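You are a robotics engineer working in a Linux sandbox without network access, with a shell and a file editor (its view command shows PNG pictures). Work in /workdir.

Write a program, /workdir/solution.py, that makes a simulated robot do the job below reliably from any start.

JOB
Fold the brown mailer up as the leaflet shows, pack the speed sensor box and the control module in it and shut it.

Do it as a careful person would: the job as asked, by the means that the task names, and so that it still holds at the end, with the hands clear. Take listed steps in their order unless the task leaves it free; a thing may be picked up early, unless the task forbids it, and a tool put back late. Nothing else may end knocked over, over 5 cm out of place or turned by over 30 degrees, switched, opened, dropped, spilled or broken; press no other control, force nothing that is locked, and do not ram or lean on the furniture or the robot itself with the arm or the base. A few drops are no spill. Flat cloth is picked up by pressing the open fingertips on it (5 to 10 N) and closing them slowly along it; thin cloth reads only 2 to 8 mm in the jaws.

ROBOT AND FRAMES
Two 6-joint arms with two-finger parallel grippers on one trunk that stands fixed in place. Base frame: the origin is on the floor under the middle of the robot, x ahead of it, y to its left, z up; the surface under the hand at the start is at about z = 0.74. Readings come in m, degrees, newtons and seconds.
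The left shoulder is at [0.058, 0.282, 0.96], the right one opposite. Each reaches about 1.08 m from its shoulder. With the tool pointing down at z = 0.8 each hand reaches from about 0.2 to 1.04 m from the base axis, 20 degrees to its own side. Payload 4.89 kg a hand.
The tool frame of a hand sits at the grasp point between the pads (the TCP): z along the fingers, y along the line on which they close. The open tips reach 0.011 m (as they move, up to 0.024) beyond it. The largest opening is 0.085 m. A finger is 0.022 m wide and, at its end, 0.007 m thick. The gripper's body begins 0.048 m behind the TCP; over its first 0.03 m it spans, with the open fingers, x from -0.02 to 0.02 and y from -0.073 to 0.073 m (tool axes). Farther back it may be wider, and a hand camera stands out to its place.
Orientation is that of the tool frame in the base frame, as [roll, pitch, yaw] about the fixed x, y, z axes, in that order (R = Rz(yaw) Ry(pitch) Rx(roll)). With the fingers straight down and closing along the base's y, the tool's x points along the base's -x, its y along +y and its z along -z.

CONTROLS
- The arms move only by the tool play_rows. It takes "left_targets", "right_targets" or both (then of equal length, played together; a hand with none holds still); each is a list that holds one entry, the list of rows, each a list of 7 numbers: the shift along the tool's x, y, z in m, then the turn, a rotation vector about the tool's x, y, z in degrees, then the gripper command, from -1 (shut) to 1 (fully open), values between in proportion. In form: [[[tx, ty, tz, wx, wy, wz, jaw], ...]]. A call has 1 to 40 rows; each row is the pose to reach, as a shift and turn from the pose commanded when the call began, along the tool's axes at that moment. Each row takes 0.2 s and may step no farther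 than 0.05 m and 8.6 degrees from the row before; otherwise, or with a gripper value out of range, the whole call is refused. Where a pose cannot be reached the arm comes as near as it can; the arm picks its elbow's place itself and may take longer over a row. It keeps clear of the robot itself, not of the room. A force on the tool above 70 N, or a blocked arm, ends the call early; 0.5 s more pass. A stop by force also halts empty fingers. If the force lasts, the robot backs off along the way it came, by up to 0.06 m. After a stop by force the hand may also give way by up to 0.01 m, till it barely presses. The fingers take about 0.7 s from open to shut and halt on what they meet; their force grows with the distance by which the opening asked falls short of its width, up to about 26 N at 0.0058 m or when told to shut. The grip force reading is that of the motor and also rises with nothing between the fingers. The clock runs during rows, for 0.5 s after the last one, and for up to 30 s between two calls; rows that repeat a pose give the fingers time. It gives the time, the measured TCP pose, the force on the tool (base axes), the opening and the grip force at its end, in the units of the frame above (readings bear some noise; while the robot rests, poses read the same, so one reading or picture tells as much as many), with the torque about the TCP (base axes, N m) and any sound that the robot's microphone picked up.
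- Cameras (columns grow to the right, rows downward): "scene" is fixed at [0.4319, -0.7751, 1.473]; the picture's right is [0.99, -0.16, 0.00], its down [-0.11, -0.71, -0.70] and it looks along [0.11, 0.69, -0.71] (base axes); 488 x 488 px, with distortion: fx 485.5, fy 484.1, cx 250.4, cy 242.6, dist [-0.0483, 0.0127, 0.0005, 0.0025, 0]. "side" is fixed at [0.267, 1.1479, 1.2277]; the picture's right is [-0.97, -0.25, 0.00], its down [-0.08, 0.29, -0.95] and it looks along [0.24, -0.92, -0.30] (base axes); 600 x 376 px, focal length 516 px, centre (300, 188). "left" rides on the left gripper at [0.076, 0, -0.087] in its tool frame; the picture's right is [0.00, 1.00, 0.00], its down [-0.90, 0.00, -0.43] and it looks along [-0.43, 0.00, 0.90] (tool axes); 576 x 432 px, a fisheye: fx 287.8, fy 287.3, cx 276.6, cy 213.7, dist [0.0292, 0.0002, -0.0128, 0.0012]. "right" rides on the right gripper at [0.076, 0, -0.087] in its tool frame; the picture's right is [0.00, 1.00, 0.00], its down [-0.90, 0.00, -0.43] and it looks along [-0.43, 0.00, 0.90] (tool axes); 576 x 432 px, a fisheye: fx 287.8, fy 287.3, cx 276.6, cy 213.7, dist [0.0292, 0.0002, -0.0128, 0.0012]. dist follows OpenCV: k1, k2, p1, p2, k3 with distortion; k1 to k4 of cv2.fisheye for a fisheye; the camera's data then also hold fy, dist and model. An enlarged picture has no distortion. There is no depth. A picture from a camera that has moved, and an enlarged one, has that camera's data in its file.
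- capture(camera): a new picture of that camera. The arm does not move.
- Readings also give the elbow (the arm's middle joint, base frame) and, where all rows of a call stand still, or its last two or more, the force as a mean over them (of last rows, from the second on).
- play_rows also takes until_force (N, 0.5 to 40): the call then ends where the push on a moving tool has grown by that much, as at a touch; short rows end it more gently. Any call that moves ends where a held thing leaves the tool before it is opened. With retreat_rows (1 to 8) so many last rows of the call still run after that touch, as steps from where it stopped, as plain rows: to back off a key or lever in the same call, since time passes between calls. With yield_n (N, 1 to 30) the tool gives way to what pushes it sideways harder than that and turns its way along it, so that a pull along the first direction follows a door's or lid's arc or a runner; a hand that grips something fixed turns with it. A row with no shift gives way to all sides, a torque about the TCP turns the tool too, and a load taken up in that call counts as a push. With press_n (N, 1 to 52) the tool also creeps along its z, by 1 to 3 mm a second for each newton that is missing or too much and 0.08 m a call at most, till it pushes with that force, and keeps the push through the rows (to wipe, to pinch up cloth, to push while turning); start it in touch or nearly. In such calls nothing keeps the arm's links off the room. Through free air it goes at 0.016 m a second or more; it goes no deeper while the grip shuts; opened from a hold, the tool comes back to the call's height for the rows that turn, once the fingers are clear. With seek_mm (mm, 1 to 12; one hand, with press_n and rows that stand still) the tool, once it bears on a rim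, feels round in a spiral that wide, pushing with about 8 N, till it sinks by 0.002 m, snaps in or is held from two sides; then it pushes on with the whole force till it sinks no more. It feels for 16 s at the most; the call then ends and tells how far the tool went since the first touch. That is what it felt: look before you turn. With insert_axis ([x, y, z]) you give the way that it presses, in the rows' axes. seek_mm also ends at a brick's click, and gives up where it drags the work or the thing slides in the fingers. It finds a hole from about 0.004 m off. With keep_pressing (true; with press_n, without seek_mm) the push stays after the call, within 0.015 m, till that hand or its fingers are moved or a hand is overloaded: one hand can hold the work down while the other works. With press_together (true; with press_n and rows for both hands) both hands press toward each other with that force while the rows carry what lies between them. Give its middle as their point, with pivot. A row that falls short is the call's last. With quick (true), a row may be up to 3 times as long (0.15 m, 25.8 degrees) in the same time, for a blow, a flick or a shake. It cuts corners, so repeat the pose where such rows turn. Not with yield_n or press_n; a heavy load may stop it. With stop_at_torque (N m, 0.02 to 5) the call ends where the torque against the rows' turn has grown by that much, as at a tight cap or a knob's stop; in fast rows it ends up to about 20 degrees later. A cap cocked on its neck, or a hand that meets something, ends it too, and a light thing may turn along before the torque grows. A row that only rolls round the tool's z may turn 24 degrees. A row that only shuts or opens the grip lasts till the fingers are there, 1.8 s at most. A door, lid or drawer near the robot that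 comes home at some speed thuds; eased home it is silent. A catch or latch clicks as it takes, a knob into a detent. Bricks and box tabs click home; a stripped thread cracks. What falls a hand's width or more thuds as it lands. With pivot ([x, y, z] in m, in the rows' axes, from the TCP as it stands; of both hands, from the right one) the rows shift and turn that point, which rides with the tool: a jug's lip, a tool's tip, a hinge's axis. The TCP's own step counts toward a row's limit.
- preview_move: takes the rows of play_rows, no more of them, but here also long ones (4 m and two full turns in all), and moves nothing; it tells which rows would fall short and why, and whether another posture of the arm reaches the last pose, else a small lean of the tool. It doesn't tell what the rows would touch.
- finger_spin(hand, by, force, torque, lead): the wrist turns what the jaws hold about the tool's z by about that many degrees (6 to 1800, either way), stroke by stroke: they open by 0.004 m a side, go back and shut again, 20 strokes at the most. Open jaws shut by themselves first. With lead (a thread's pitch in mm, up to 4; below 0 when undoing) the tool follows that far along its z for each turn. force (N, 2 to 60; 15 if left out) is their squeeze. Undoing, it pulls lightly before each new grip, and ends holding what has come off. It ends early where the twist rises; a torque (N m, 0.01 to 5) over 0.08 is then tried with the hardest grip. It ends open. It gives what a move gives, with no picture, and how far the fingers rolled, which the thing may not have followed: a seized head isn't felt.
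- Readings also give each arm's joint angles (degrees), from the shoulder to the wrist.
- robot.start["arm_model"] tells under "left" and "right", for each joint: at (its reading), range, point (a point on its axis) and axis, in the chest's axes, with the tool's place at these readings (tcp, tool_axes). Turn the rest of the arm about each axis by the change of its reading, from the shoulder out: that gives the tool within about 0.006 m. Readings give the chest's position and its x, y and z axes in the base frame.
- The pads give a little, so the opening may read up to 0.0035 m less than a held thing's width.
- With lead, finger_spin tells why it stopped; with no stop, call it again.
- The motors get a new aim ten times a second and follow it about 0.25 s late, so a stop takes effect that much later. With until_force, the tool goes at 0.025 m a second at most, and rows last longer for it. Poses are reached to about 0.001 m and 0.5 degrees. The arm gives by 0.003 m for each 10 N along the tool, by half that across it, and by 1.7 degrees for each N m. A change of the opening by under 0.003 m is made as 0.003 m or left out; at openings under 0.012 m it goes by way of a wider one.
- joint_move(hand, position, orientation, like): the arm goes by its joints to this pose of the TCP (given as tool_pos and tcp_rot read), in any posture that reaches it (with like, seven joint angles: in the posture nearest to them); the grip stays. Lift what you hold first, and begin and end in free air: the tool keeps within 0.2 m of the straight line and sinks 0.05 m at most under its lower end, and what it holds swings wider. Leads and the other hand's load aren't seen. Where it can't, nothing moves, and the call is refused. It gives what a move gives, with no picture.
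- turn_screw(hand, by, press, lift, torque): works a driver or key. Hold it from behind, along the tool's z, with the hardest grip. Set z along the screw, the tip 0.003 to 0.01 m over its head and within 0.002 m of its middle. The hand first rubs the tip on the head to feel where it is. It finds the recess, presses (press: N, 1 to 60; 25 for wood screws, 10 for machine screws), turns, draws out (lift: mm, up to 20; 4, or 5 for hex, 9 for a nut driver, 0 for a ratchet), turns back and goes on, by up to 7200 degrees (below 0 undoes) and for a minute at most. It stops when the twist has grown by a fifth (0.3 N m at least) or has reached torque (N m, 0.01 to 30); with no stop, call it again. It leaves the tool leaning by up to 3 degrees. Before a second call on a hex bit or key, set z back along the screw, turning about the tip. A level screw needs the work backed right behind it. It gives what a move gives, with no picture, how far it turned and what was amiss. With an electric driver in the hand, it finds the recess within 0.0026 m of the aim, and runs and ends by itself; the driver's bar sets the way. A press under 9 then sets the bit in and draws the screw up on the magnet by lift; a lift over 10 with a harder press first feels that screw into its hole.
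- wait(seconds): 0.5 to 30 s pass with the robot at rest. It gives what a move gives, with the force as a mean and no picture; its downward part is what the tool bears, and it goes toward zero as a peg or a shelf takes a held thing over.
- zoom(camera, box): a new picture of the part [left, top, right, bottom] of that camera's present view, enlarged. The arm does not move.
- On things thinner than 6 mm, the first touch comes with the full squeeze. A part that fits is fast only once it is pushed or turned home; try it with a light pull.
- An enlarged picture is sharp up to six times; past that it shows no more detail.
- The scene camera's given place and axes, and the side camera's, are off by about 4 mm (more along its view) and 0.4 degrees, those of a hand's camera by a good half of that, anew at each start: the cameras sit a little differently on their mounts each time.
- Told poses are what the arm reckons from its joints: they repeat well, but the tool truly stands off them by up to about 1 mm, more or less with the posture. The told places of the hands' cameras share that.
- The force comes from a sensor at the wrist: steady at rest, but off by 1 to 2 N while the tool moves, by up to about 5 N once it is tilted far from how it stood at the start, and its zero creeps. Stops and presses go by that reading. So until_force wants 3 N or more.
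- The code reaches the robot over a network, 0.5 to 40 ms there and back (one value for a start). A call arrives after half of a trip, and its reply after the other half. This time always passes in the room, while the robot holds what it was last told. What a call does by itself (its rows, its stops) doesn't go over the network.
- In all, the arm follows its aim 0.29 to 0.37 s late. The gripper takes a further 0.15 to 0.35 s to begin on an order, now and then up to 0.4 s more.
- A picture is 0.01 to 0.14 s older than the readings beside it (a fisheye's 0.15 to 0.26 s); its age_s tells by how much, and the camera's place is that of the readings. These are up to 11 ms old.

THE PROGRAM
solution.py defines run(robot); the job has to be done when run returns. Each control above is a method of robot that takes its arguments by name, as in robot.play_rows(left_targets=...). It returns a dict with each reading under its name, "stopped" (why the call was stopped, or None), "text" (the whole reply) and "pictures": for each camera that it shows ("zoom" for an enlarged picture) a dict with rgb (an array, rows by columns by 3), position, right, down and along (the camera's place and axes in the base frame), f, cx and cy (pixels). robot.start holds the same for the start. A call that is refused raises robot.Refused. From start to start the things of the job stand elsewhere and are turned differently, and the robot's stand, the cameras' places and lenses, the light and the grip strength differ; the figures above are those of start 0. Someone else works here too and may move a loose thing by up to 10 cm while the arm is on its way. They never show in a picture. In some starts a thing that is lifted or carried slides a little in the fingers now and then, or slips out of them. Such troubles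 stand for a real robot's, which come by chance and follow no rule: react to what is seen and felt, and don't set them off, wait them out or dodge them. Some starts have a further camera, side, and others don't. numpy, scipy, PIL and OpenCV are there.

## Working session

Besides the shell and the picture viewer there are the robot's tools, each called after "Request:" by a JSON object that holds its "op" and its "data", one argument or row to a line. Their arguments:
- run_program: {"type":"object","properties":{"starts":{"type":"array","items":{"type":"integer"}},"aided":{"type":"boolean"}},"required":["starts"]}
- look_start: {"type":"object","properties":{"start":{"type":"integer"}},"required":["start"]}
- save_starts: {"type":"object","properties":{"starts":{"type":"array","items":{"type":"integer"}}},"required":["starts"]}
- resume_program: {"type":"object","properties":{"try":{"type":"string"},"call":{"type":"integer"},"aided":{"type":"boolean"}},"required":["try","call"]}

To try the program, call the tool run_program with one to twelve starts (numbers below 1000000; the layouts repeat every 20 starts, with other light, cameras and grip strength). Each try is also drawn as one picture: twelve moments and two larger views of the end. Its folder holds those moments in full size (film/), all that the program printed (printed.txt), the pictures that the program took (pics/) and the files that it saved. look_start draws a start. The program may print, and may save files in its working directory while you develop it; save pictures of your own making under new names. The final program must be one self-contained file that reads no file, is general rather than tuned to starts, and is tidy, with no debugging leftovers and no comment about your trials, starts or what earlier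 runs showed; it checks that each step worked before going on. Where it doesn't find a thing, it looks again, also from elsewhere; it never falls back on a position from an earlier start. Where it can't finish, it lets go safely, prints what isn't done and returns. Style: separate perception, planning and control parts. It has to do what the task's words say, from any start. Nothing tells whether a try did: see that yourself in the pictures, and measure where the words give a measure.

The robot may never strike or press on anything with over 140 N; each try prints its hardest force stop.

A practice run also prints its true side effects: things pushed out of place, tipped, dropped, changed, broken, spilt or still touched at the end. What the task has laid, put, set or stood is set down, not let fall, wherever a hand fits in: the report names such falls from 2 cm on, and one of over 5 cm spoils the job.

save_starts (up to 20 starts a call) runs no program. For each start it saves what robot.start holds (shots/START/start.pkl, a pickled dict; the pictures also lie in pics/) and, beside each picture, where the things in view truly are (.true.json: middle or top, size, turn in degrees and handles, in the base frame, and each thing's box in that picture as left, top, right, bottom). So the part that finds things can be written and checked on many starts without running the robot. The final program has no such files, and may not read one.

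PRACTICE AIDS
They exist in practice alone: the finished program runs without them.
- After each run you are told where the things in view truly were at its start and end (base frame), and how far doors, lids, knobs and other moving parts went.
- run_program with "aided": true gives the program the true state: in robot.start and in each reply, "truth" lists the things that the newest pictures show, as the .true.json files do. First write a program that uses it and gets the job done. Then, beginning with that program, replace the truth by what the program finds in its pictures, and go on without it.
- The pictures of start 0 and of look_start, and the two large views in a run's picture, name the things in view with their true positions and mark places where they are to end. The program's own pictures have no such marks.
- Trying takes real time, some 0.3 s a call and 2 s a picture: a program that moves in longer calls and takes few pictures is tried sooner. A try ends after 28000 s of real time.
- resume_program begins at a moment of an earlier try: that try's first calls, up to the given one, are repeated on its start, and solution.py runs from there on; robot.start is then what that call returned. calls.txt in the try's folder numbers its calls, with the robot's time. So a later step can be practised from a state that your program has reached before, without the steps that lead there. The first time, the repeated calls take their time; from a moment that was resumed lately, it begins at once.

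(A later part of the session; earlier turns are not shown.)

```bash
cd /workdir; cat src/head.py src/ctrl.py
```

```text
"""Fold the brown mailer, pack the speed sensor box and the control module in it, and shut it.

Lengths are in mm and angles in degrees. The mailer's own frame has its origin on the table under
the middle of the base panel, u toward its right side wall, v toward the lid and z up.
A pose is (TCP, tool axes, opening of the fingers).

Parts: geometry, perception, planning, control, and the job that ties them together.
"""
from collections import namedtuple

import cv2
import numpy as np
from scipy.spatial.transform import Rotation

# ======================================================================================
# Geometry
# ======================================================================================

HANDS = ('left', 'right')
SIDE = {'left': -1, 'right': 1}
OTHER = {'left': 'right', 'right': 'left'}
TABLE_HEIGHT = 740.0
CARD = 3.0
WIDE_OPEN = 85.0

Pose = namedtuple('Pose', 'at axes gap')


def vec(*values):
    return np.array(values, float)


UP = vec(0, 0, 1)


def cos(degrees):
    return np.cos(np.radians(degrees))


def sin(degrees):
    return np.sin(np.radians(degrees))


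def wrapped(degrees, period=360):
    return (degrees + period / 2) % period - period / 2


def rotation(*degrees):
    """The matrix of a rotation vector."""
    return cv2.Rodrigues(np.radians(vec(*degrees)))[0]


def steps(start, end, size):
    return np.linspace(start, end, int(abs(end - start) / size) + 2)


class Frame:
    """A level frame on the table."""

    def __init__(self, origin, yaw):
        self.origin, self.yaw = np.array(origin, float), wrapped(yaw)
        self.axes = rotation(0, 0, yaw)

    def to_base(self, points):
        return np.asarray(points) @ self.axes.T + self.origin

    def from_base(self, points):
        return (np.asarray(points) - self.origin) @ self.axes


def panel_table():
    """The die-cut blank, flat. For each panel: parent, a point on its crease, outward direction, outline."""
    def both_halves(half):
        return half + [(-u, v) for u, v in reversed(half)]

    corner = [(52.5 + 20 * cos(a), 245 + 20 * sin(a)) for a in range(0, 91, 30)]
    notch = [(11 * cos(a), -111 + 11 * sin(a)) for a in range(0, 90, 30)]
    ear = [(85, 54.5), (128, 54.5), (132, 58), (132, 93), (107, 108), (85, 109.5)]
    wing = [(77, 115), (88, 117.5), (98, 124), (108, 133), (118, 144), (128, 157), (128, 187), (77, 205)]
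    table = {
        'base': (None, (0, 0), (0, 1), both_halves([(88, -51.5), (88, 51.5)])),
        'front': ('base', (0, -51.5), (0, -1), both_halves([(85, -51.5), (85, -111)] + notch)),
        'back': ('base', (0, 51.5), (0, 1), both_halves([(85, 51.5), (85, 111.3)])),
        'lid': ('back', (0, 111.3), (0, 1), both_halves([(77, 111.3), (77, 211.3)])),
        'tuck': ('lid', (0, 211.3), (0, 1), both_halves([(72.5, 211.3)] + corner)),
    }
    for side, s in SIDE.items():
        for name, parent, point, outline in (
                ('outer', 'base', (88, 0), [(88, -52.7), (148.3, -52.7), (148.3, 52.7), (88, 52.7)]),
                ('top', f'{side} outer', (148.3, 0), [(148.3, -49), (155, -49), (155, 49), (148.3, 49)]),
                ('inner', f'{side} top', (155, 0), [(155, -49), (213, -45.7), (213, 45.7), (155, 49)]),
                ('front ear', 'front', (85, -51.5), [(u, -v) for u, v in ear]),
                ('back ear', 'back', (85, 51.5), ear),
                ('wing', 'lid', (77, 111.3), wing)):
            table[f'{side} {name}'] = parent, (s * point[0], point[1]), (s, 0), [(s * u, v) for u, v in outline]
    return table


PANELS = panel_table()
TRAY = {name: 90 for name in PANELS if name not in ('base', 'lid', 'tuck', 'left wing', 'right wing')}


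def fold(angles):
    """For each panel, the turn and the shift that take its flat points (mid-card) to where they are."""
    placed = {'base': (np.eye(3), UP * CARD / 2)}
    for name, (parent, point, out, _) in PANELS.items():
        if parent:
            turn, shift = placed[parent]
            angle, pivot = angles.get(name, 0.0), vec(*point, 0)
            own = rotation(out[1] * angle, -out[0] * angle, 0)
            placed[name] = turn @ own, shift + turn @ (pivot - own @ pivot)
    return placed


def crease(angles, name):
    """A panel's point on its crease, its outward direction and the normal of its inner face."""
    turn, shift = fold(angles)[name]
    _, point, out, _ = PANELS[name]
    return shift + turn @ vec(*point, 0), turn @ vec(*out, 0), turn[:, 2]


def tip_reach(gap):
    """How far the fingertips lie beyond the TCP at this opening."""
    return np.sqrt(57.1 ** 2 - (gap / 2 - 5) ** 2) - 32.9


def tip_points(gap, fingers=(-1, 1)):
    """The outline of the fingers' rounded ends, in the tool frame."""
    end, points = tip_reach(gap), []
    for finger in fingers:
        for s in (-1, 1):
            for a in range(0, 91, 15):
                x, z = 6.5 + 4.5 * cos(a), end - 4.5 + 4.5 * sin(a)
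                points += [(s * x, finger * (gap / 2 + depth), z) for depth in (0, 7)]
            points += [(s * 7, finger * (gap / 2 + 11), end - 6), (s * 7, finger * (gap / 2 + 12.5), end - 10)]
    return np.array(points)


# An item's top is drawn as patches (x0, y0, x1, y1, colour as a share of the table's red, green and blue).
Item = namedtuple('Item', 'name length width height patches')
WHITE, BLUE, PRINT, DARK, GREY = (1.5, 1.4, 1.3), (.5, .7, 1.2), (.95, .9, .85), (.5, .47, .44), (1.2, 1.12, 1.05)
ITEMS = (
    Item('speed sensor box', 100, 46, 18, (
        (-50, -23, 50, 23, WHITE), (-50, 11, 50, 21.5, BLUE), (-50, -21.5, 50, -19.5, BLUE), (-33, -2, 33, 9, PRINT))),
    Item('control module', 89, 50, 18, (
        (-44.5, -25, 29, 25, DARK), (-29, -14, 13, 14, WHITE), (29, -13, 44.5, 13, GREY))),
)


# ======================================================================================
# Control
# ======================================================================================

LOWEST_AZIMUTH = {'left': -45, 'right': 45}
CRUISE = 270


class Trouble(Exception):
    """A step did not go as planned."""


class Slipped(Trouble):
    """What was carried has left the fingers."""


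def angle_between(axes, other):
    return np.degrees(Rotation.from_matrix(axes.T @ other).magnitude())


def rows_through(pose, path, step, turn):
    """Poses from pose along path, no more than step and turn apart."""
    rows = []
    for goal in path:
        twist = Rotation.from_matrix(pose.axes.T @ goal.axes).as_rotvec(degrees=True)
        count = int(max(np.linalg.norm(goal.at - pose.at) / step, np.linalg.norm(twist) / turn) - 1e-6) + 1
        rows += [Pose(pose.at + (goal.at - pose.at) * share, pose.axes @ rotation(*twist * share),
                      pose.gap + (goal.gap - pose.gap) * share) for share in np.arange(1, count + 1) / count]
        pose = goal
    return rows


def leans_of(axes, hand):
    """The inverse of attitude(), with the azimuth in the range that this hand's wrist covers."""
    up = -axes[:, 2]
    level = np.hypot(up[0], up[1])
    lean = up[:2] / max(level, 1e-9) * np.degrees(np.arctan2(level, up[2]))
    x = rotation(lean[1], -lean[0], 0) @ axes[:, 0]
    return vec(*lean, (np.degrees(np.arctan2(x[1], x[0])) - LOWEST_AZIMUTH[hand]) % 360 + LOWEST_AZIMUTH[hand])


class Arms:
    """Both arms, in the base frame. It keeps track of the poses that the robot was last told."""

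    def __init__(self, robot):
        self.robot, self.reading = robot, robot.start
        self.aims = {hand: self.sensed(hand) for hand in HANDS}
        self.mounts = {hand: np.zeros(6) for hand in HANDS}
        self.clicks = 0

    def sensed(self, hand):
        axes = Rotation.from_euler('xyz', self.reading[f'{hand}_tcp_rot'], degrees=True).as_matrix()
        return Pose(1000 * vec(*self.reading[f'{hand}_tool_pos']), axes, 1000 * self.reading[f'{hand}_gripper_width'])

    def force(self, hand):
        """The force on a tool: its mean, if the last rows stood still."""
        return vec(*self.reading.get(f'{hand}_mean force', self.reading[f'{hand}_wrist_force']))

    def rebase(self, hand):
        self.aims[hand] = opened(self.sensed(hand), self.aims[hand].gap)

    def view(self, hand):
        picture = self.robot.capture(camera=hand)['pictures'][hand]
        return View(hand, picture, {name: self.sensed(name) for name in HANDS}, self.mounts[hand])

    def move(self, paths, step=30, turn=8, carrying=False, **options):
        """Plays each hand's path. True if a touch, asked for by until_force, ended it."""
        rows = {hand: rows_through(self.aims[hand], path, step, turn) for hand, path in paths.items()}
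        count = max(map(len, rows.values()))
        rows = {hand: own + own[-1:] * (count - len(own)) for hand, own in rows.items()}
        for first in range(0, count, 40):
            batch = {hand: own[first:first + 40] for hand, own in rows.items()}
            stopped = self.play(batch, options)
            if not stopped:
                continue
            if 'held thing' in stopped:
                if carrying:
                    raise Slipped('it slipped from the fingers')
                rest = {hand: own[first + self.nearest(hand, batch[hand]):] for hand, own in rows.items()}
                return self.move(rest, step, turn, **options)
            if 'until_force' in options and 'fell short' not in stopped:
                return True
            raise Trouble(f'a move ended early ({stopped})')
        return False

    def nearest(self, hand, poses):
        return int(np.argmin([np.linalg.norm(pose.at - self.aims[hand].at) for pose in poses]))

    def play(self, batch, options):
        """One call. A hand that ends farther from its aim than its load explains has fallen short of it."""
        targets, loads = {}, {hand: np.linalg.norm(self.force(hand)) for hand in batch}
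        for hand, poses in batch.items():
            at, axes, _ = self.aims[hand]
            targets[f'{hand}_targets'] = [[
                np.r_[axes.T @ (pose.at - at) / 1000, Rotation.from_matrix(axes.T @ pose.axes).as_rotvec(degrees=True),
                      np.clip(2 * pose.gap / WIDE_OPEN - 1, -1, 1)].tolist() for pose in poses]]
        try:
            self.reading = self.robot.play_rows(**targets, **options)
        except self.robot.Refused as refusal:
            raise Trouble(f'the move was refused: {refusal}') from None
        self.clicks += 'click' in self.reading['text']
        stopped = self.reading['stopped']
        for hand, poses in batch.items():
            self.aims[hand] = poses[-1]
            load = max(loads[hand], np.linalg.norm(self.force(hand)))
            unexplained = np.linalg.norm(self.sensed(hand).at - poses[-1].at) - load / 1.5
            if stopped or unexplained > 3:
                self.rebase(hand)
            if not stopped and unexplained > 12:
                stopped = f'the {hand} hand fell short'
        return stopped

    def fly(self, goals, height):
        """Up to height at least, across while the hand turns, and down to the goal."""
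        paths = {}
        for hand, goal in goals.items():
            start = self.aims[hand]
            first, last = (np.r_[pose.at[:2], max(height, pose.at[2]), leans_of(pose.axes, hand)] for pose in (start, goal))
            count = int(max(np.linalg.norm((last - first)[:3]) / 40, np.linalg.norm((last - first)[3:]) / 7.5)) + 1
            across = [Pose(row[:3], attitude(*row[3:]), goal.gap) for row in np.linspace(first, last, count + 1)[1:]]
            paths[hand] = [start._replace(at=first[:3]), *across, goal, goal]
        self.move(paths, step=45, turn=8.4)
        for hand, goal in goals.items():
            sensed = self.sensed(hand)
            if np.linalg.norm(sensed.at - goal.at) > 1.5 or angle_between(sensed.axes, goal.axes) > 0.8:
                self.rebase(hand)


class Hand:
    """One hand, told in a frame on the table. A mirrored hand plays the mirror image of what it is told."""

    def __init__(self, arms, name, frame, mirror):
        self.arms, self.name, self.frame, self.mirror = arms, name, frame, mirror

    def to_base(self, pose):
        at, axes, gap = mirrored(pose) if self.mirror else pose
        return Pose(self.frame.to_base(at), self.frame.axes @ axes, gap)

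    def from_base(self, pose):
        pose = Pose(self.frame.from_base(pose.at), self.frame.axes.T @ pose.axes, pose.gap)
        return mirrored(pose) if self.mirror else pose

    @property
    def aim(self):
        return self.from_base(self.arms.aims[self.name])

    @property
    def actual(self):
        return self.from_base(self.arms.sensed(self.name))

    @property
    def force(self):
        return self.frame.axes.T @ self.arms.force(self.name) * vec(-1 if self.mirror else 1, 1, 1)

    def move(self, *path, **options):
        return self.arms.move({self.name: [self.to_base(pose) for pose in path]}, **options)

    def fly(self, goal, height=CRUISE):
        self.arms.fly({self.name: self.to_base(goal)}, self.frame.origin[2] + height)

    def close(self, gap=0):
        self.move(opened(self.aim, gap), opened(self.aim, gap))
        return self.actual.gap

    def release(self, gap):
        self.move(opened(self.aim, gap), opened(self.aim, gap))
        self.arms.rebase(self.name)

    def press(self, pose, force):
        """From above pose, comes down on it and bears on it with force. Gives the depth of the aim."""
        self.move(shifted(pose, dz=8), step=15)
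        unloaded, depth = self.force[2], min(force / 4, 6)
        for _ in range(4):
            self.move(shifted(pose, dz=-depth), step=2)
            felt = self.force[2] - unloaded
            if felt > 0.9 * force:
                break
            depth += np.clip((force - felt) / max(felt / depth, 3), 1, 6)
        if felt < 0.6 * force:
            raise Trouble('the fingertips found nothing firm to hold')
        return depth

    def lift_off(self):
        self.move(shifted(self.aim, dz=16), step=4)
        self.move(shifted(self.aim, dz=70))
```

```bash
cd /workdir; cat src/see.py
```

```text
# ======================================================================================
# Perception
# ======================================================================================

Mailer = namedtuple('Mailer', 'frame angles')
CARD_TINT = 0.40
GOOD_FIT = 0.025
CONTENTS = np.array([(u, v, z) for u in (-60, 60) for v in (-38, 32) for z in (CARD, 42)])


def hand_spheres(pose, with_body):
    """Spheres (centre, radius) that cover a gripper."""
    spheres = [((0, s * (pose.gap / 2 + 6), z), 15) for s in (-1, 1) for z in steps(tip_reach(pose.gap) - 8, -30, 10)]
    spheres += [((0, s * y, -50), 24) for s in (-1, 1) for y in (0, 30, 55)]
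    if with_body:
        spheres += [((0, 0, z), 60) for z in range(-80, -300, -40)] + [((80, 0, -100), 32)]
    return [(pose.at + pose.axes @ vec(*centre), radius) for centre, radius in spheres]


class View:
    """A picture from a hand's fisheye, with its colours measured against the table's.

    tint is log(red / blue): 0 on the table, a little more on the floor, most on card.
    evidence is 1 on card, -1 where there is none, and 0 where a hand or darkness hides the answer.
    """

    def __init__(self, hand, picture, hand_poses, mount):
        self.hand, self.mount = hand, mount
        self.place = 1000 * vec(*picture['position'])
        self.axes = Rotation.from_matrix([picture[k] for k in ('right', 'down', 'along')]).as_matrix()
        self.focal, self.centre = vec(picture['f'], picture['fy']), vec(picture['cx'], picture['cy'])
        self.distortion = np.r_[picture['dist'][::-1], 1]
        colour = cv2.GaussianBlur(picture['rgb'].astype(np.float32), (0, 0), 0.7) + 4
        tint = np.log(colour[..., 0] / colour[..., 2])
        clear = self.clear_of(hand_poses, tint.shape)
        lit = clear & (colour.mean(2) > 60)
        table = lit & (abs(tint - np.percentile(tint[lit], 20)) < 0.04)
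        self.colour = colour / np.median(colour[table], 0)
        self.tint = tint - np.median(tint[table])
        self.seen = (clear & (self.colour.mean(2) > 0.2)).astype(np.float32)
        self.evidence = np.clip((self.tint - CARD_TINT) / 0.08, -1, 1) * self.seen

    def clear_of(self, hand_poses, shape):
        clear = np.ones(shape, np.uint8)
        for hand, pose in hand_poses.items():
            for centre, radius in hand_spheres(pose, hand != self.hand):
                ray = centre - self.place
                if ray @ self.axes[2] > 0:
                    size = self.focal[0] * np.arcsin(min(1, radius / np.linalg.norm(ray)))
                    cv2.circle(clear, [int(c) for c in self.project(centre)], int(size) + 3, 0, -1)
        return clear > 0

    def project(self, points, mount=None):
        """Pixels of base-frame points. mount is how the camera sits off its told place: a shift and a turn."""
        mount = self.mount if mount is None else mount
        rays = ((points - self.place) @ self.axes.T - mount[:3]) @ rotation(*mount[3:])
        radius = np.hypot(rays[..., 0], rays[..., 1]) + 1e-9
        angle = np.minimum(np.arctan2(radius, rays[..., 2]), 1.5)
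        return rays[..., :2] * (angle * np.polyval(self.distortion, angle ** 2) / radius)[..., None] * self.focal + self.centre

    def from_above(self, layer, centre, reach, cell):
        """A layer of the picture laid on the level plane through centre: columns along x, rows along y."""
        return sample(layer, self.project(plan_points(centre, reach, cell)))


def plan_points(centre, reach, cell):
    ticks = np.arange(-round(reach / cell), round(reach / cell) + 1) * cell
    x, y = np.meshgrid(ticks, ticks)
    return centre + np.stack([x, y, 0 * x], -1)


def sample(layer, pixels):
    pixels = pixels.astype(np.float32)
    return cv2.remap(layer, pixels[..., 0], pixels[..., 1], cv2.INTER_LINEAR)


def fill_hull(canvas, points, value=1):
    cv2.fillConvexPoly(canvas, cv2.convexHull(np.round(points.reshape(-1, 2) * 8).astype(np.int32)), value, shift=3)


def best_match(plan, centre, cell, pattern, yaws, method):
    """The best score of a pattern on a plan around centre, and the frame of the pattern's middle there."""
    size, best = len(plan), (-np.inf, None)
    for yaw in yaws:
        turn = cv2.getRotationMatrix2D(((size - 1) / 2, (size - 1) / 2), float(yaw), 1)
        scores = cv2.matchTemplate(cv2.warpAffine(plan, turn, (size, size)), pattern, method)
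        _, score, _, peak = cv2.minMaxLoc(scores)
        if score > best[0]:
            offset = (vec(*peak) - (vec(*scores.shape[::-1]) - 1) / 2) * cell
            best = score, Frame(Frame(centre, yaw).to_base(vec(*offset, 0)), yaw)
    return best


def find_table_edge(views, height):
    """The x of the table's front edge, or None."""
    centre, reach, cell, found = vec(400, 0, height), 450, 2, []
    for view in views:
        tint, seen = (view.from_above(layer, centre, reach, cell) for layer in (view.tint, view.seen))
        table = (seen > 0.99) & (abs(tint) < 0.13)
        floor = (seen > 0.99) & (tint > 0.15) & (tint < CARD_TINT)
        for table_row, floor_row in zip(table, floor):
            starts = np.flatnonzero(np.convolve(table_row, np.ones(20), 'valid') == 20)
            if len(starts) and starts[0] > 12 and floor_row[starts[0] - 12:starts[0] - 2].all():
                found.append(centre[0] - reach + (starts[0] - 0.5) * cell)
    return float(np.median(found)) if len(found) > 50 else None


def item_pattern(item, cell):
    half = np.ceil(vec(item.length / 2 + 6, item.width / 2 + 6) / cell).astype(int)
    fine = np.full(((2 * half[1] + 1) * 4, (2 * half[0] + 1) * 4, 3), 0.92, np.float32)
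    for *corners, colour in item.patches:
        (x0, y0), (x1, y1) = np.round((np.reshape(corners, (2, 2)) / cell + half + 0.5) * 4).astype(int)
        fine[y0:y1, x0:x1] = colour
    return cv2.GaussianBlur(cv2.resize(fine, None, fx=0.25, fy=0.25, interpolation=cv2.INTER_AREA) - 1, (0, 0), 0.8)


def match_item(item, view, near, reach, allowed=None):
    """The score and the frame of the middle of an item's top, sought around near and at its height."""
    layer = (view.colour - 1) * (view.seen * (view.evidence < 0))[..., None]

    def match(centre, span, cell, yaws, mask=None):
        plan = view.from_above(layer, centre, span, cell)
        if mask:
            plan *= mask(plan_points(centre, span, cell))[..., None]
        plan += np.random.default_rng(0).normal(0, 0.03, plan.shape).astype(np.float32)
        return best_match(plan, centre, cell, item_pattern(item, cell), yaws, cv2.TM_CCOEFF_NORMED)

    _, frame = match(near, reach + 65, 3, range(0, 360, 10), allowed)
    _, frame = match(frame.origin, 85, 1, frame.yaw + np.r_[steps(-8, 8, 2), steps(172, 188, 2)])
    return match(frame.origin, 70, 1, frame.yaw + steps(-1.5, 1.5, 0.6))


def find_item(item, views, near, reach, allowed=None):
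    """The frame of an item's top, or None if no view shows it."""
    score, frame = max((match_item(item, view, near, reach, allowed) for view in views), key=lambda match: match[0])
    return frame if score > 0.65 else None


def find_item_on_table(item, views, edge, height):
    return find_item(item, views, vec(edge + 200, 0, height + item.height), 560,
                     lambda points: (points[..., 0] > edge) & (points[..., 0] < edge + 440))


def is_bare_table(views, centre, reach):
    for view in views:
        tint, seen = (view.from_above(layer, centre, reach, 4) for layer in (view.tint, view.seen))
        if ((seen > 0.99) & (abs(tint) < 0.1)).mean() > 0.97:
            return True
    return False


def outline_samples():
    """Points along the outline of each panel on both faces of the card, and whose neighbours they are."""
    flat, following = {}, []
    for name, (_, _, _, outline) in PANELS.items():
        corners = np.array(outline, float)
        rim = np.vstack([np.linspace(a, b, int(np.linalg.norm(b - a) / 6) + 1, endpoint=False)
                         for a, b in zip(corners, np.roll(corners, -1, 0))])
        flat[name] = np.stack([np.c_[rim, np.full(len(rim), z)] for z in (-CARD / 2, CARD / 2)], 1)
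        following += list(len(following) + np.roll(np.arange(len(rim)), -1))
    return flat, np.array(following)


RIMS, FOLLOWING = outline_samples()
RIM_ENDS = np.cumsum([len(rim) for rim in RIMS.values()])[:-1]


def rim_points(mailer):
    """The outline samples in the base frame: sample, face, coordinate."""
    placed = fold(mailer.angles)
    return mailer.frame.to_base(np.vstack([rim @ placed[name][0].T + placed[name][1] for name, rim in RIMS.items()]))


def silhouette(pixels, shape):
    mask = np.zeros(shape, np.float32)
    for panel in np.split(pixels, RIM_ENDS):
        fill_hull(mask, panel)
    return mask


def overlap(mailer, views):
    points = rim_points(mailer)
    return sum((silhouette(view.project(points), view.tint.shape) * view.evidence).sum() for view in views)


def misfit(mailer, views):
    """The share of the mailer's area in the pictures that disagrees with this model of it."""
    points, wrong, area = rim_points(mailer), 0, 1e-6
    for view in views:
        mask = silhouette(view.project(points), view.tint.shape)
        core, near, around = (change(mask, np.ones((size, size), np.uint8))
                              for change, size in ((cv2.erode, 5), (cv2.dilate, 5), (cv2.dilate, 31)))
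        fill_hull(core, view.project(mailer.frame.to_base(CONTENTS)), 0)
        wrong += (core * (view.evidence < -0.5)).sum() + ((around - near) * (view.evidence > 0.5)).sum()
        area += (mask * view.seen).sum()
    return wrong / area if area > 2000 else 1.0


def search_mailer(mailer, views, reach, yaws):
    """The mailer moved to where its outline best covers the card that is seen within reach."""
    cell, half = 5, 70
    centre, best = mailer.frame.origin, []
    points = rim_points(mailer)
    groups = [[view] for view in views] if mailer.angles else [views]
    for group in groups:
        eye = group[0].place
        cast = eye + (points - eye) * ((eye[2] - centre[2]) / (eye[2] - points[..., 2]))[..., None]
        mask = silhouette(mailer.frame.from_base(cast)[..., :2] / cell + half, (2 * half + 1,) * 2)
        pattern = 2 * mask - cv2.dilate(mask, np.ones((13, 13), np.uint8))
        plan = sum(view.from_above(view.evidence, centre, reach + half * cell, cell) for view in group)
        _, frame = best_match(np.clip(plan, -1, 1), centre, cell, pattern, mailer.frame.yaw + yaws, cv2.TM_CCORR)
        best.append(Mailer(frame, mailer.angles))
    return max(best, key=lambda found: overlap(found, views))


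def scan_creases(mailer, views, spans):
    """Each crease in turn is set to the angle in its span that covers the most card; ties keep the old angle."""
    for name, (low, high) in spans.items():
        old = mailer.angles.get(name, 0.0)
        options = [Mailer(mailer.frame, {**mailer.angles, name: a}) for a in (old, *steps(low, high, 6))]
        mailer = max(options, key=lambda option: overlap(option, views) - abs(option.angles[name] - old))
    return mailer


def outline_edges(view, points, reach):
    """For the samples on the model's silhouette: sample, face, outward normal and the card's edge in the picture."""
    pixels = view.project(points)
    mask = silhouette(pixels, view.tint.shape)
    middle = pixels.mean(1)
    along = middle[FOLLOWING] - middle[np.argsort(FOLLOWING)]
    across = along[:, ::-1] * (1, -1) / (np.linalg.norm(along, axis=1, keepdims=True) + 1e-9)
    index, normal = np.tile(np.arange(len(pixels)), 2), np.vstack([across, -across])
    face = np.einsum('nfc,nc->nf', pixels[index], normal).argmax(1)
    start = pixels[index, face]

    def profile(layer, offsets):
        return sample(layer, start[:, None] + normal[:, None] * offsets[:, None])

    usable = (profile(mask, vec(2, 3.5, 5)).max(1) < 0.1) & (np.linalg.norm(along[index], axis=1) > 2.5)
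    offsets = np.arange(-reach - 2, reach + 2.1, 0.5)
    tint, seen = profile(view.tint, offsets), profile(view.seen, offsets) > 0.99
    inside, outside = tint[:, :-8], tint[:, 8:]
    is_edge = (inside > CARD_TINT) & (outside < CARD_TINT) & (inside - outside > 0.15) & seen[:, :-8] & seen[:, 8:]
    drop = np.where(is_edge, tint[:, 3:-5] - tint[:, 5:-3], -1) - 0.003 * abs(offsets[4:-4])
    rows, peak = np.arange(len(index)), drop.argmax(1)
    window = tint[rows[:, None], peak[:, None] + np.arange(9)]
    share = (window - window[:, -1:]) / np.maximum(window[:, :1] - window[:, -1:], 0.1)
    distance = offsets[peak] + 0.5 * (np.clip(share, 0, 1).sum(1) - 0.5)
    keep = usable & is_edge[rows, peak]
    return index[keep], face[keep], normal[keep], (start + normal * distance[:, None])[keep]


def fit_mailer(mailer, views, creases=(), mounts=None):
    """Place, turn and the named creases fitted to the card's edges. Given mounts are fitted too, in place."""
    hands = sorted(mounts or ())
    start = np.r_[mailer.frame.origin[:2], mailer.frame.yaw, [mailer.angles.get(name, 0.0) for name in creases],
                  np.zeros(6 * len(hands))]
    spread = np.r_[30, 30, 10, [4] * len(creases), [0.7, 0.7, 1, 0.1, 0.1, 0.1] * len(hands)]

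    def unpack(x):
        frame = Frame(vec(*x[:2], mailer.frame.origin[2]), x[2])
        return (Mailer(frame, {**mailer.angles, **dict(zip(creases, x[3:]))}),
                dict(zip(hands, x[3 + len(creases):].reshape(-1, 6))))

    def residuals(x, edges):
        model, offsets = unpack(x)
        points = rim_points(model)
        return np.concatenate([((view.project(points[index, face], offsets.get(view.hand)) - target) * normal).sum(1)
                               for view, (index, face, normal, target) in zip(views, edges)])

    x = start.copy()
    for reach in (12, 10, 7, 5, 3, 3):
        points = rim_points(unpack(x)[0])
        edges = [outline_edges(view, points, reach) for view in views]
        misses = residuals(x, edges)
        slope = np.transpose([(residuals(x + nudge, edges) - misses) / 0.01 for nudge in 0.01 * np.eye(len(x))])
        change = np.zeros(len(x))
        for _ in range(5):
            weighted = slope.T / (1 + ((misses + slope @ change) / (reach / 4)) ** 2)
            change = np.linalg.solve(weighted @ slope + np.diag(spread ** -2), (start - x) / spread ** 2 - weighted @ misses)
        x += change
        for hand, offset in unpack(x)[1].items():
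            mounts[hand][:] = offset
    return unpack(x)[0]


def fit_folds(mailer, views, spans):
    """The mailer fitted to the views, with the creases that may lie anywhere in their spans."""
    mailer = fit_mailer(mailer, views, list(spans))
    return fit_mailer(scan_creases(mailer, views, spans), views, list(spans)) if spans else mailer


def recognise_mailer(guess, views, spans):
    """As fit_folds; where that explains the views badly, the mailer is sought farther off, then with all creases free."""
    def better(*options):
        return min(options, key=lambda option: misfit(option, views))

    mailer = fit_folds(guess, views, spans)
    for reach, yaws in ((160, np.arange(-45, 46, 3)), (260, np.arange(0, 360, 4))):
        if misfit(mailer, views) > GOOD_FIT:
            mailer = better(mailer, fit_folds(search_mailer(guess, views, reach, yaws), views, spans))
    if misfit(mailer, views) > 2 * GOOD_FIT:
        mailer = better(mailer, fit_folds(mailer, views, {name: (-60, 130) for name in PANELS if name != 'base'}))
    return mailer
```

```bash
cd /workdir; cat src/plan.py; cat src/extra.py m.py; cat src/dbg.py
```

```text
# ======================================================================================
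# Planning
# Poses in the mailer's frame are those of the right hand; the left hand works their mirror image.
# ======================================================================================

CAMERA_IN_TOOL = vec(76, 0, -87)
BLANK_MIDDLE = vec(0, 20, 0)
ROBOT_FRONT = 195
TABLE_DEPTH = 380
DRAG_GAIN = 1.25
GRIP_DEPTH = 12


def attitude(lean_u, lean_v, camera):
    """Axes of a hand that points down, its body leaning by these degrees and its camera toward this azimuth."""
    return rotation(-lean_v, lean_u, 0) @ rotation(0, 0, camera) @ np.diag([1., -1, -1])


def shifted(pose, du=0, dv=0, dz=0):
    return pose._replace(at=pose.at + vec(du, dv, dz))


def backed(pose, distance):
    return pose._replace(at=pose.at - pose.axes[:, 2] * distance)


def opened(pose, gap):
    return pose._replace(gap=gap)


def mirrored(pose):
    flip = vec(-1, 1, 1)
    return Pose(pose.at * flip, flip[:, None] * pose.axes * vec(1, -1, 1), pose.gap)


def tips_of(pose, fingers=(-1, 1)):
    return tip_points(pose.gap, fingers) @ pose.axes.T + pose.at


def touching(axes, gap, point, normal, fingers=(-1, 1)):
    """The pose at which the fingertips press along normal on a face, at point."""
    tips = tip_points(gap, fingers) @ axes.T
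    lead = tips @ normal
    weight = np.exp(lead - lead.max())
    middle = weight @ tips / weight.sum()
    return Pose(point - middle - normal * (lead.max() - middle @ normal), axes, gap)


def on_panel(angles, name, radius, u, axes, gap=0, fingers=(-1, 1)):
    """The fingertips on a panel's outer face, this far from its crease."""
    point, out, normal = crease(angles, name)
    return touching(axes, gap, point + radius * out - normal * CARD / 2 + vec(u, 0, 0), normal, fingers)


def raised_to(pose, lowest):
    return shifted(pose, dz=max(0, lowest - tips_of(pose)[:, 2].min()))


def between(keys, counts):
    keys = np.array(keys, float)
    return [keys[0]] + [a + (b - a) * k / n for a, b, n in zip(keys, keys[1:], counts) for k in range(1, n + 1)]


# ---- Looking

def looking(axes, target, distance):
    """The pose whose camera has target in the free part of its picture."""
    return Pose(target - axes @ (distance * vec(-sin(8), 0, cos(8)) + CAMERA_IN_TOOL), axes, WIDE_OPEN)


def watch_pose():
    return looking(attitude(40, 8, -90), vec(0, 45, 30), 420)


def calibration_poses():
    return [looking(attitude(*angles), vec(20, 45, 0), distance) for angles, distance in (
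        ((48, 0, 180), 350), ((25, 0, 0), 360), ((36, -8, 55), 380))]


def survey_pose(hand, x, y, tilt):
    """In the frame of the table: the camera above (x, y), tilted toward the robot."""
    axes = attitude(tilt, 0, 180)
    return Pose(vec(x, -SIDE[hand] * y, 370) - axes @ CAMERA_IN_TOOL, axes, WIDE_OPEN)


# ---- Where the mailer is worked on

def station_at_edge(edge, height):
    """The lid points away from the robot and the front wall hangs over the table's edge."""
    return Frame(vec(edge + 85, 0, height), -90)


def station_for_back(edge, height):
    """Turned so that the right hand reaches behind the lid and the left arm keeps clear of its shoulder."""
    return Frame(vec(edge + 85, 0, height), -108)


def station_for_tray(edge, height):
    """Far enough from the shoulders for hands that lean outward."""
    return Frame(vec(max(edge + 75, 445), 0, height), -90)


def lies_at(frame, station, slack=1):
    u, v, _ = station.from_base(frame.origin) / slack
    return abs(u) < 20 and abs(v) < 5 and abs(wrapped(frame.yaw - station.yaw)) < 2.5 * slack


def blank_route(frame, goal, edge):
    """Frames along which the flat blank is turned and slid to goal, clear of the robot and the table's back."""
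    start, end = frame.to_base(BLANK_MIDDLE), goal.to_base(BLANK_MIDDLE)
    turn = wrapped(goal.yaw - frame.yaw)
    rim = rim_points(Mailer(Frame(vec(0, 0, 0), 0), {}))[:, 0] - BLANK_MIDDLE
    route = [Frame(start, frame.yaw)]
    for share in np.linspace(0, 1, int(abs(turn) / 6) + 2):
        turned = Frame(start + (end - start) * share, frame.yaw + turn * share)
        reach = rim @ turned.axes[0]
        turned.origin[0] = max(min(turned.origin[0], edge + TABLE_DEPTH - reach.max()), ROBOT_FRONT - reach.min())
        route.append(turned)
    return route


def drag_paths(route, edge):
    """One stroke along the route, with a hand on each side of the blank's middle, and the frame that it ends at.

    The hands go a little farther than the blank is to, since the card creeps under them.
    """
    turns = DRAG_GAIN * (np.unwrap([frame.yaw for frame in route], period=360) - route[0].yaw)
    places = [route[0].origin + DRAG_GAIN * (frame.origin - route[0].origin) for frame in route]
    for count in range(len(route), 1, -1):
        bearings = 90 - turns[count - 1] / 2 + turns[:count]
        points = {hand: np.array([place[:2] - SIDE[hand] * 100 * vec(cos(bearing), sin(bearing))
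                                  for place, bearing in zip(places, bearings)]) for hand in HANDS}
        if abs(turns[count - 1]) <= 104 and min(own[:, 0].min() for own in points.values()) > edge + 20:
            break
    axes = {hand: attitude(0, -SIDE[hand] * 22, -SIDE[hand] * 90) for hand in HANDS}
    paths = {hand: [pressing(*point, axes[hand]) for point in points[hand]] for hand in HANDS}
    return paths, Frame(route[count - 1].to_base(-BLANK_MIDDLE), route[count - 1].yaw)


def is_in_the_way(place, route):
    return abs(place[1]) < 325 or min(np.linalg.norm((frame.origin - place)[:2]) for frame in route) < 320


def parking_places(place, route, edge):
    side = np.sign(place[1])
    y = side * max(385, max(side * frame.origin[1] for frame in route) + 335)
    return [vec(edge + x, y + side * dy, place[2]) for dy in (0, 60) for x in (140, 220, 90, 290)]


# ---- Holding the mailer

def pressing(u, v, axes, gap=0):
    return touching(axes, gap, vec(u, v, CARD), -UP)


HOLD_ON_LID = pressing(0, 135, attitude(15, -25, -90))
HOLD_ON_FAR_WALL = pressing(-105, 30, attitude(38, 0, -90))
HOLD_FOR_LIFT = pressing(0, -20, attitude(25, -25, -45))
HOLD_ON_BASE = pressing(45, 28, attitude(30, -14, -90))
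HOLD_ON_SIDE_FLAP = pressing(144, -18, attitude(45, 0, 180), 45)


def pinch_on_front(tip_height):
    axes = attitude(25, 0, 0)
    return Pose(vec(28, -51.5, tip_height) - axes[:, 2] * tip_reach(0), axes, 62)


def hold_on_side_wall():
    axes = attitude(22, 0, 0)
    return Pose(vec(89.5, 0, 63.3) - axes @ vec(-1.5, 0, tip_reach(62)), axes, 62)


# ---- Raising the flaps that lie flat on the table

FLAPS = {'tuck': ('tuck', 53.7, 0, 180), 'inner': ('right top', 64.7, 32, -90)}


def on_flap_edge(flap, angle, squeeze):
    """Shut, upright fingers whose back bears on a flap's free edge, so that friction lifts it to this angle."""
    name, length, along, camera = FLAPS[flap]
    point, out, normal = crease({name: angle}, name)
    level = crease({}, name)[1]
    corner = point + along * abs(level[[1, 0, 2]]) + (length - squeeze) * out - normal * CARD / 2
    return Pose(corner + 7 * level + UP * tip_reach(0), attitude(0, 0, camera), 0)


def lid_lift_path(last):
    """The fingers go under the tuck flap from the side and raise lid and back wall by it."""
    shaft = np.vstack([tip_points(0) - UP * depth for depth in range(0, 28, 2)])
    path = []
    for angle in np.r_[steps(0, 10, 2), steps(13, last, 3)]:
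        axes = attitude(42, np.interp(angle, [30, 100], [0, 20]), 180)
        point, out, normal = crease({'back': angle, 'lid': min(angle * 0.75, 10), 'tuck': 28}, 'tuck')
        radius, u = np.interp(angle, [0, 2, 10, last], [40, 40, 8, 28]), np.interp(angle, [0, 6], [66, 62])
        at = point + radius * out + vec(u, 0, 0) - axes[:, 2] * tip_reach(0)
        under = shaft @ axes.T + at
        at = at - normal * (((under[under[:, 0] < 72.5] - point) @ normal).max() + CARD / 2)
        path.append((angle, raised_to(Pose(at, axes, 0), 1)))
    return path


# ---- Front and back wall

def on_front(angle):
    """Shut fingers that hold the front wall at this angle: by its edge while it is low, then by its face."""
    axes = attitude(0, -np.interp(angle, [20, 60], [15, 25]), 90)
    point, out, normal = crease({'front': angle}, 'front')
    if axes[:, 2] @ normal >= 0:
        return on_panel({'front': angle}, 'front', np.interp(angle, [70, 110, 125, 175], [49, 54, 54, 44]), 45, axes)
    rim = point + vec(45, 0, 0) - normal * CARD / 2 + np.interp(angle, [20, 45], [57.5, 59.5]) * out
    return Pose(rim - axes @ vec(11 * np.sign(axes[:, 0] @ normal), 0, tip_reach(0) - 11), axes, 0)


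def on_back(angle):
    """Shut fingers behind the back wall: high up on the lid at first, then on the wall itself."""
    axes = attitude(np.interp(angle, [65, 120], [30, 5]), np.interp(angle, [65, 120], [46, 25]), -90)
    return on_panel({'back': angle}, 'back', np.interp(angle, [88, 108, 125, 175], [120, 54, 54, 44]), -35, axes)


def behind_lid(angle):
    return on_panel({'back': angle}, 'back', 130, 50, attitude(30, 30, -90))


def wall_angle_at(name, pose):
    """The angle of a wall that the fingertips bear on at this pose."""
    tips, angles = tips_of(pose), np.arange(100, 185, 0.5)
    lead = [((tips - point) @ normal).max() + CARD / 2 for point, _, normal in (crease({name: a}, name) for a in angles)]
    return angles[np.abs(lead).argmin()]


# ---- Ears and side walls

def ear_path(wall, last):
    """Shut fingers sweep an ear inward, well past the angle at which it is to rest.

    The back wall isn't held, and if it tips forward its ear jams on the card below. So that ear is pushed
    low and far out, by fingers that rise as they go, while the hand winds its way round the lid's wing.
    """
    keys = {  # ear, lean along u and v, the camera's azimuth, radius and height of the touch
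        'back': [(-15, 44, 20, -166, 37, 7), (15, 42, 4, -150, 37, 8), (45, 37, -16, -175, 37, 15),
                 (75, 39, -27, -178, 36, 20), (110, 35, -32, -122, 33, 15), (160, 28, -30, -105, 33, 15)],
        'front': [(100, 6, -14, -90, 33, 32), (150, 6, -6, -90, 33, 32)]}
    name, (angles, *columns), path = f'right {wall} ear', np.transpose(keys[wall]), []
    for angle in steps(-62 if wall == 'back' else -55, last, 7):
        *leans, radius, height = (np.interp(angle, angles, column) for column in columns)
        pose = on_panel({wall: 90, name: angle}, name, radius, 0, attitude(*leans))
        path.append((angle, shifted(pose, dz=height - tips_of(pose)[:, 2].min())))
    return path


def side_path():
    """The inner finger raises the side and rolls the inner wall down over the ears; the outer one backs the wall."""
    keys = [  # outer wall, wall top, inner wall, radius of the touch, lean along u and v, opening, outer finger's slack
        (0, 0, 15, 44, 40, 0, 0, 0), (2, 6, 34, 44, 40, 0, 0, 0), (20, 8, 44, 42, 40, 0, 0, 0),
        (55, 8, 44, 42, 32, -5, 0, 0), (90, 9, 46, 42, 22, -9, 44, 0), (90, 12, 70, 36, 20, -12, 50, 6),
        (90, 12, 100, 34, 20, -14, 44, 1), (90, 12, 135, 32, 10, -15, 30, 0), (90, 28, 133, 32, 0, -18, 18, 0)]
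    path = []
    for outer, top, inner, radius, lean_u, lean_v, gap, slack in between(keys, (2, 4, 6, 6, 4, 5, 5, 4)):
        angles = {'right outer': outer, 'right top': top, 'right inner': inner}
        axes = attitude(lean_u, lean_v, -90)
        point, out, normal = crease(angles, 'right inner')
        finger = 1 if axes[0, 1] < 0 else -1
        if axes[:, 2] @ normal < 0 and outer < 45:
            pose = Pose(point - normal * CARD / 2 + 60 * out - axes @ vec(0, finger * 12.5, tip_reach(0) - 16), axes, gap)
        else:
            for _ in range(6):
                pose = on_panel(angles, 'right inner', radius, 0, axes, gap, (finger,))
                if inner >= 70:
                    gap += 89.5 + slack - tips_of(pose, (-finger,))[:, 0].min()
        path.append(raised_to(pose, 2))
    return path


def on_ridge(lean, gap, height):
    """The fingers straddle the double wall; the edge of the leaning palm is over its ridge at this height."""
    axes = attitude(0, -lean, -90)
    return Pose(vec(84.6, -22, height) - axes @ vec(15, 0, -48), axes, gap)


# ---- The lid

def before_lid(angle):
    """Shut fingers on the inner face of the lid."""
    point, out, normal = crease({**TRAY, 'lid': angle}, 'lid')
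    axes = attitude(28, np.interp(angle, [-70, -5], [0, -36]), -90)
    return touching(axes, 0, point + 68 * out + normal * CARD / 2 + vec(50, 0, 0), -normal)


def across_lid(lid, gap, offset=0):
    """The fingers point in from the side, within the lid's plane, and close across it."""
    point, out, normal = crease({**TRAY, 'lid': lid}, 'lid')
    along = -cos(38) * vec(1, 0, 0) - sin(38) * out
    at = point + 60 * out + vec(54, 0, 0) + normal * offset - along * tip_reach(0)
    return Pose(at, np.column_stack([np.cross(normal, along), normal, along]), gap)


def on_wing(lid, angle, gap):
    """The front finger on a wing's outer face. Past upright, an open back finger comes to lie behind the lid."""
    axes = across_lid(lid, 0).axes
    hinge, rise, inward = crease({**TRAY, 'lid': lid}, 'lid')
    point, out, normal = crease({**TRAY, 'lid': lid, 'right wing': angle}, 'right wing')
    contact = point + 60 * rise + np.interp(angle, [60, 150], [36, 30]) * out - normal * CARD / 2
    if not gap:
        return touching(axes, 0, contact, normal)
    for _ in range(5):
        pose = touching(axes, gap, contact, normal, (1,))
        if angle > 95:
            gap += (pose.at - hinge) @ inward - gap / 2 + CARD / 2 + np.interp(angle, [95, 135], [8, 0])
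    return pose


def inside_wing(lid, angle):
    """The side of the shut fingers bears on a wing's inner face, at its free edge."""
    point, out, normal = crease({**TRAY, 'lid': lid, 'right wing': angle}, 'right wing')
    edge = point + 61 * crease({**TRAY, 'lid': lid}, 'lid')[1] + 51 * out + normal * CARD / 2
    axes = attitude(16, -18, 0)
    return Pose(edge - axes @ vec(11, 0, tip_reach(0) - 17), axes, 0)


def on_tuck(lid, angle):
    axes = attitude(30, np.interp(lid + angle, [0, 90], [30, 0]), -90)
    return on_panel({**TRAY, 'lid': lid, 'tuck': angle}, 'tuck', 38, 30, axes)


def shut_path(first):
    """The back finger brings the lid down; the front one presses the tuck flap in until it is behind the front wall."""
    keys = [  # lid, tuck flap, the back finger's distance from the flap, lean, opening
        (first, 60, 8, 28, 80), (0, 60, 14, 25, 80), (30, 60, 20, 22, 80), (40, 62, 22, 14, 56), (46, 88, 27, -8, 0),
        (53, 114, 31, -24, 0), (67, 107, 29, -22, 34), (73, 102, 26, -15, 45), (92, 90, 18, -5, 50)]
    path = []
    for lid, tuck, back, lean, gap in between(keys, (7, 5, 3, 4, 4, 4, 2, 5)):
        angles, axes = {**TRAY, 'lid': lid, 'tuck': tuck}, attitude(15, lean, 0)
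        behind = 1 if axes[1, 1] > 0 else -1
        corner, _, inward = crease(angles, 'tuck')
        for _ in range(12):
            pose = on_panel(angles, 'lid', 100 - back, 20, axes, gap, (behind,))
            if 40 < lid <= 67:
                gap = np.clip(gap + ((tips_of(pose, (-behind,)) - corner) @ inward).max() + CARD / 2, 0, 76)
        path.append(pose)
    return path


# ---- The items

def over_item(top, camera, width):
    """Upright fingers across an item whose top has its middle at top."""
    return Pose(top + UP * (tip_reach(width) - GRIP_DEPTH), attitude(0, 0, camera), width)


def packing_poses(item, top):
    """The hand with an item: in the mailer, as deep as the knuckles allow; above it; and out beside it."""
    inside = opened(over_item(vec(0, -5, max(top + 2, 21 + GRIP_DEPTH)), 0, item.width), item.width - 5)
    above = opened(over_item(vec(0, -5, 72 + item.height), 0, item.width), item.width - 5)
    return inside, above, shifted(above, du=190)

DROP=80
_pi=Job.put_in
def _p(self,hand,item,inside,above,beside):
    if hasattr(self,'dropped'): return _pi(self,hand,item,inside,above,beside)
    self.dropped=1
    low = shifted(beside, dz=hand.aim.at[2] - beside.at[2])
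    hand.move(low, beside, shifted(above,du=DROP), step=25)
    hand.release(item.width+4); hand.close(item.width-5)
    raise Slipped('x')
Job.put_in=_p
#!/usr/bin/env python3
"""./m.py [final | LAST | RUN STEP [LAST]]  -> solution.py"""
import sys,glob,pickle,py_compile,os
os.chdir('/workdir'); a=sys.argv[1:]
s=''.join(open(f'src/{f}.py').read() for f in('head','see','plan','ctrl','job'))
if a!=['final']:
    st=None; first=0; last=None
    if len(a)==1: last=int(a[0])
    if len(a)>=2:
        r,_,n=a[0].partition('_'); d=glob.glob(f'runs/{int(r):03d}_start{n or "*"}')[0]; first=int(a[1]); st=pickle.load(open(d+'/dbg.pkl','rb'))['states'][first]; last=int(a[2]) if len(a)>2 else None
        print('resume',d.split('/')[1],'call',st['n'])
    s+=open('src/dbg.py').read()+f'FIRST,LAST,RESUME={first},{last},{st!r}\n'
    if os.path.exists('src/extra.py'): s+=open('src/extra.py').read()
open('solution.py','w').write(s); py_compile.compile('solution.py',doraise=True)


# ---- dev only
import pickle, time
np.set_printoptions(precision=1,suppress=True,linewidth=200)
TRUTH={}; LOG=[]; NAMES={'tuck flap':'tuck','left wall top':'left top','right wall top':'right top','left lid wing':'left wing','right lid wing':'right wing'}
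_print=print; _LOGF=open('log.txt','w')
def print(*a):
    t=' '.join(map(str,a)); _LOGF.write(t+'\n'); _LOGF.flush()
    if not t.startswith(' ') and not t[0].isdigit(): _print(t[:200])
def short(n): return n.replace('left ','L').replace('right ','R').replace('front ear','fe').replace('back ear','be')
class Spy:
    def __init__(s,robot): s.r=robot; s.start=robot.start; s.Refused=robot.Refused; s.n=0; s.t=0; s.maxf=0; s.trail=[]
    def __getattr__(s,k):
        def call(**a):
            r=getattr(s.r,k)(**a); s.n+=1
            for t in r.get('truth') or []:
                n=t['name'].replace('brown mailer ',''); n=NAMES.get(n,n); TRUTH[n[:-5] if n.endswith(' wall') else n]=dict(t,n=s.n)
            if k=='play_rows':
                extra=[l for l in r['text'].split('\n') if not l.startswith(('t: ','left','right','chest','stops so far'))]
                if extra: print(f'   [{s.n}] NOTE',' '.join(extra)[:160])
                s.t=r['t']; s.maxf=max(s.maxf,*(np.linalg.norm(r[h+'_wrist_force']) for h in HANDS))
                s.trail.append((s.n,r['t'],{h:(r[h+'_tool_pos'],r[h+'_tcp_rot'],r[h+'_gripper_width'],r.get(h+'_mean force',r[h+'_wrist_force'])) for h in HANDS}))
            return r
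        return call
def true_frame(n0):
    P=[];Q=[]
    for k,q in(('brown mailer',(0,0)),('left outer',(-88,0)),('right outer',(88,0)),('back',(0,51.5)),('front',(0,-51.5))):
        if k in TRUTH and TRUTH[k]['n']>n0: P.append(TRUTH[k].get('pivot',TRUTH[k]['centre'])[:2]); Q.append(q)
    if len(P)<2: return None
    P=1000*np.array(P)@[1,1j]; Q=np.array(Q)@[1,1j]; r=((P-P.mean())*np.conj(Q-Q.mean())).sum(); r/=abs(r); o=P.mean()-r*Q.mean()
    return Frame([o.real,o.imag,740],np.degrees(np.angle(r)))
class DJob(Job):
    def report(s,tag,names=(),mis=True):
        spy=s.arms.robot; f=s.mailer.frame; t=true_frame(spy.n-2); o=f'  [{spy.n}] {tag} at {s.station.from_base(f.origin)[:2]} {wrapped(f.yaw-s.station.yaw):.1f} '+(f'mis {misfit(s.mailer,s.views):.3f}' if mis else '')
        if t: o+=f' err {t.from_base(f.origin)[:2]} {wrapped(f.yaw-t.yaw):.1f}'
        for n in PANELS:
            tr=TRUTH.get(n,{}); fresh=tr.get('n',-9)>spy.n-2; a=s.mailer.angles.get(n,0)
            if n in names or (fresh and abs(tr.get('now',a)-a)>(8 if n[-3:] in('top','ner','ear','ing') else 5)): o+=f" {short(n)}={a:.0f}"+(f"/{tr['now']:.0f}" if fresh else '')+('' if n in names else '!')
        print(o)
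    def look(s,expected=None):
        names=list(s.unsettled); pre=dict(mailer=(s.mailer.frame.origin,s.mailer.frame.yaw,dict(s.mailer.angles)),expected=expected,unsettled=dict(s.unsettled),mounts={h:m.copy() for h,m in s.arms.mounts.items()})
        try: return super().look(expected)
        finally:
            s.report('look',names); LOG.append(dict(pre,n=s.arms.robot.n,truth=dict(TRUTH),poses={h:tuple(s.arms.sensed(h)) for h in HANDS}))
    def confirm(s,hand):
        v=s.arms.view(OTHER[hand.name]); m=misfit(s.mailer,[v])
        if m>s.doubt+.012: print(f'  [{s.arms.robot.n}] confirm {m:.3f}')
        expect(m<s.doubt+0.04,'the mailer has been moved')
    def pinch_front(s,name,station):
        h=super().pinch_front(name,station); s.report('pinch',['back'],False); return h
    def survey(s):
        super().survey(); s.report(f'edge {s.edge}')
    def calibrate(s):
        super().calibrate(); s.views=[s.arms.view(h) for h in HANDS]; s.report('cal '+' '.join(str(m*[1,1,1,10,10,10]) for m in s.arms.mounts.values()))
    def agenda(s):
        return super().agenda()[FIRST:LAST]
    def attempt(s,what,how,*a):
        spy=s.arms.robot; spy.maxf=0; k=[x[0] for x in Job.agenda(s)].index(what)
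        st=dict(station=s.station and (s.station.origin.tolist(),float(s.station.yaw)),doubt=float(s.doubt),k=k,n=spy.n,edge=s.edge,height=s.height,mailer=s.mailer and (s.mailer.frame.origin.tolist(),float(s.mailer.frame.yaw),{a:float(b) for a,b in s.mailer.angles.items()}),
                places={i.name:p and (p.origin.tolist(),float(p.yaw)) for i,p in s.places.items()},packed=[i.name for i in s.packed],mounts={h:m.tolist() for h,m in s.arms.mounts.items()},
                aims={h:(p.at.tolist(),p.axes.tolist(),float(p.gap)) for h,p in s.arms.aims.items()})
        STATES[k]=st
        try: return super().attempt(what,how,*a)
        finally:
            print(f'{k} {what[:22]} t={spy.t:.0f} F={spy.maxf:.0f}'); pickle.dump(dict(states=STATES,log=LOG,trail=spy.trail),open('dbg.pkl','wb'))
STATES={}
def run(robot):
    spy=Spy(robot); j=DJob(spy); st=RESUME
    if st:
        spy.n=st['n']; j.edge=st['edge']; j.height=st['height']; j.station=Frame(*st['station']) if 'station' in st else station_at_edge(j.edge,j.height); j.doubt=st.get('doubt',.005); j.mailer=Mailer(Frame(*st['mailer'][:2]),st['mailer'][2])
        by={i.name:i for i in ITEMS}; j.places={by[n]:p and Frame(*p) for n,p in st['places'].items()}; j.packed=[by[n] for n in st['packed']]
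        for h in HANDS: j.arms.mounts[h][:]=st['mounts'][h]; j.arms.aims[h]=Pose(np.array(st['aims'][h][0]),np.array(st['aims'][h][1]),st['aims'][h][2])
    j.run()
```

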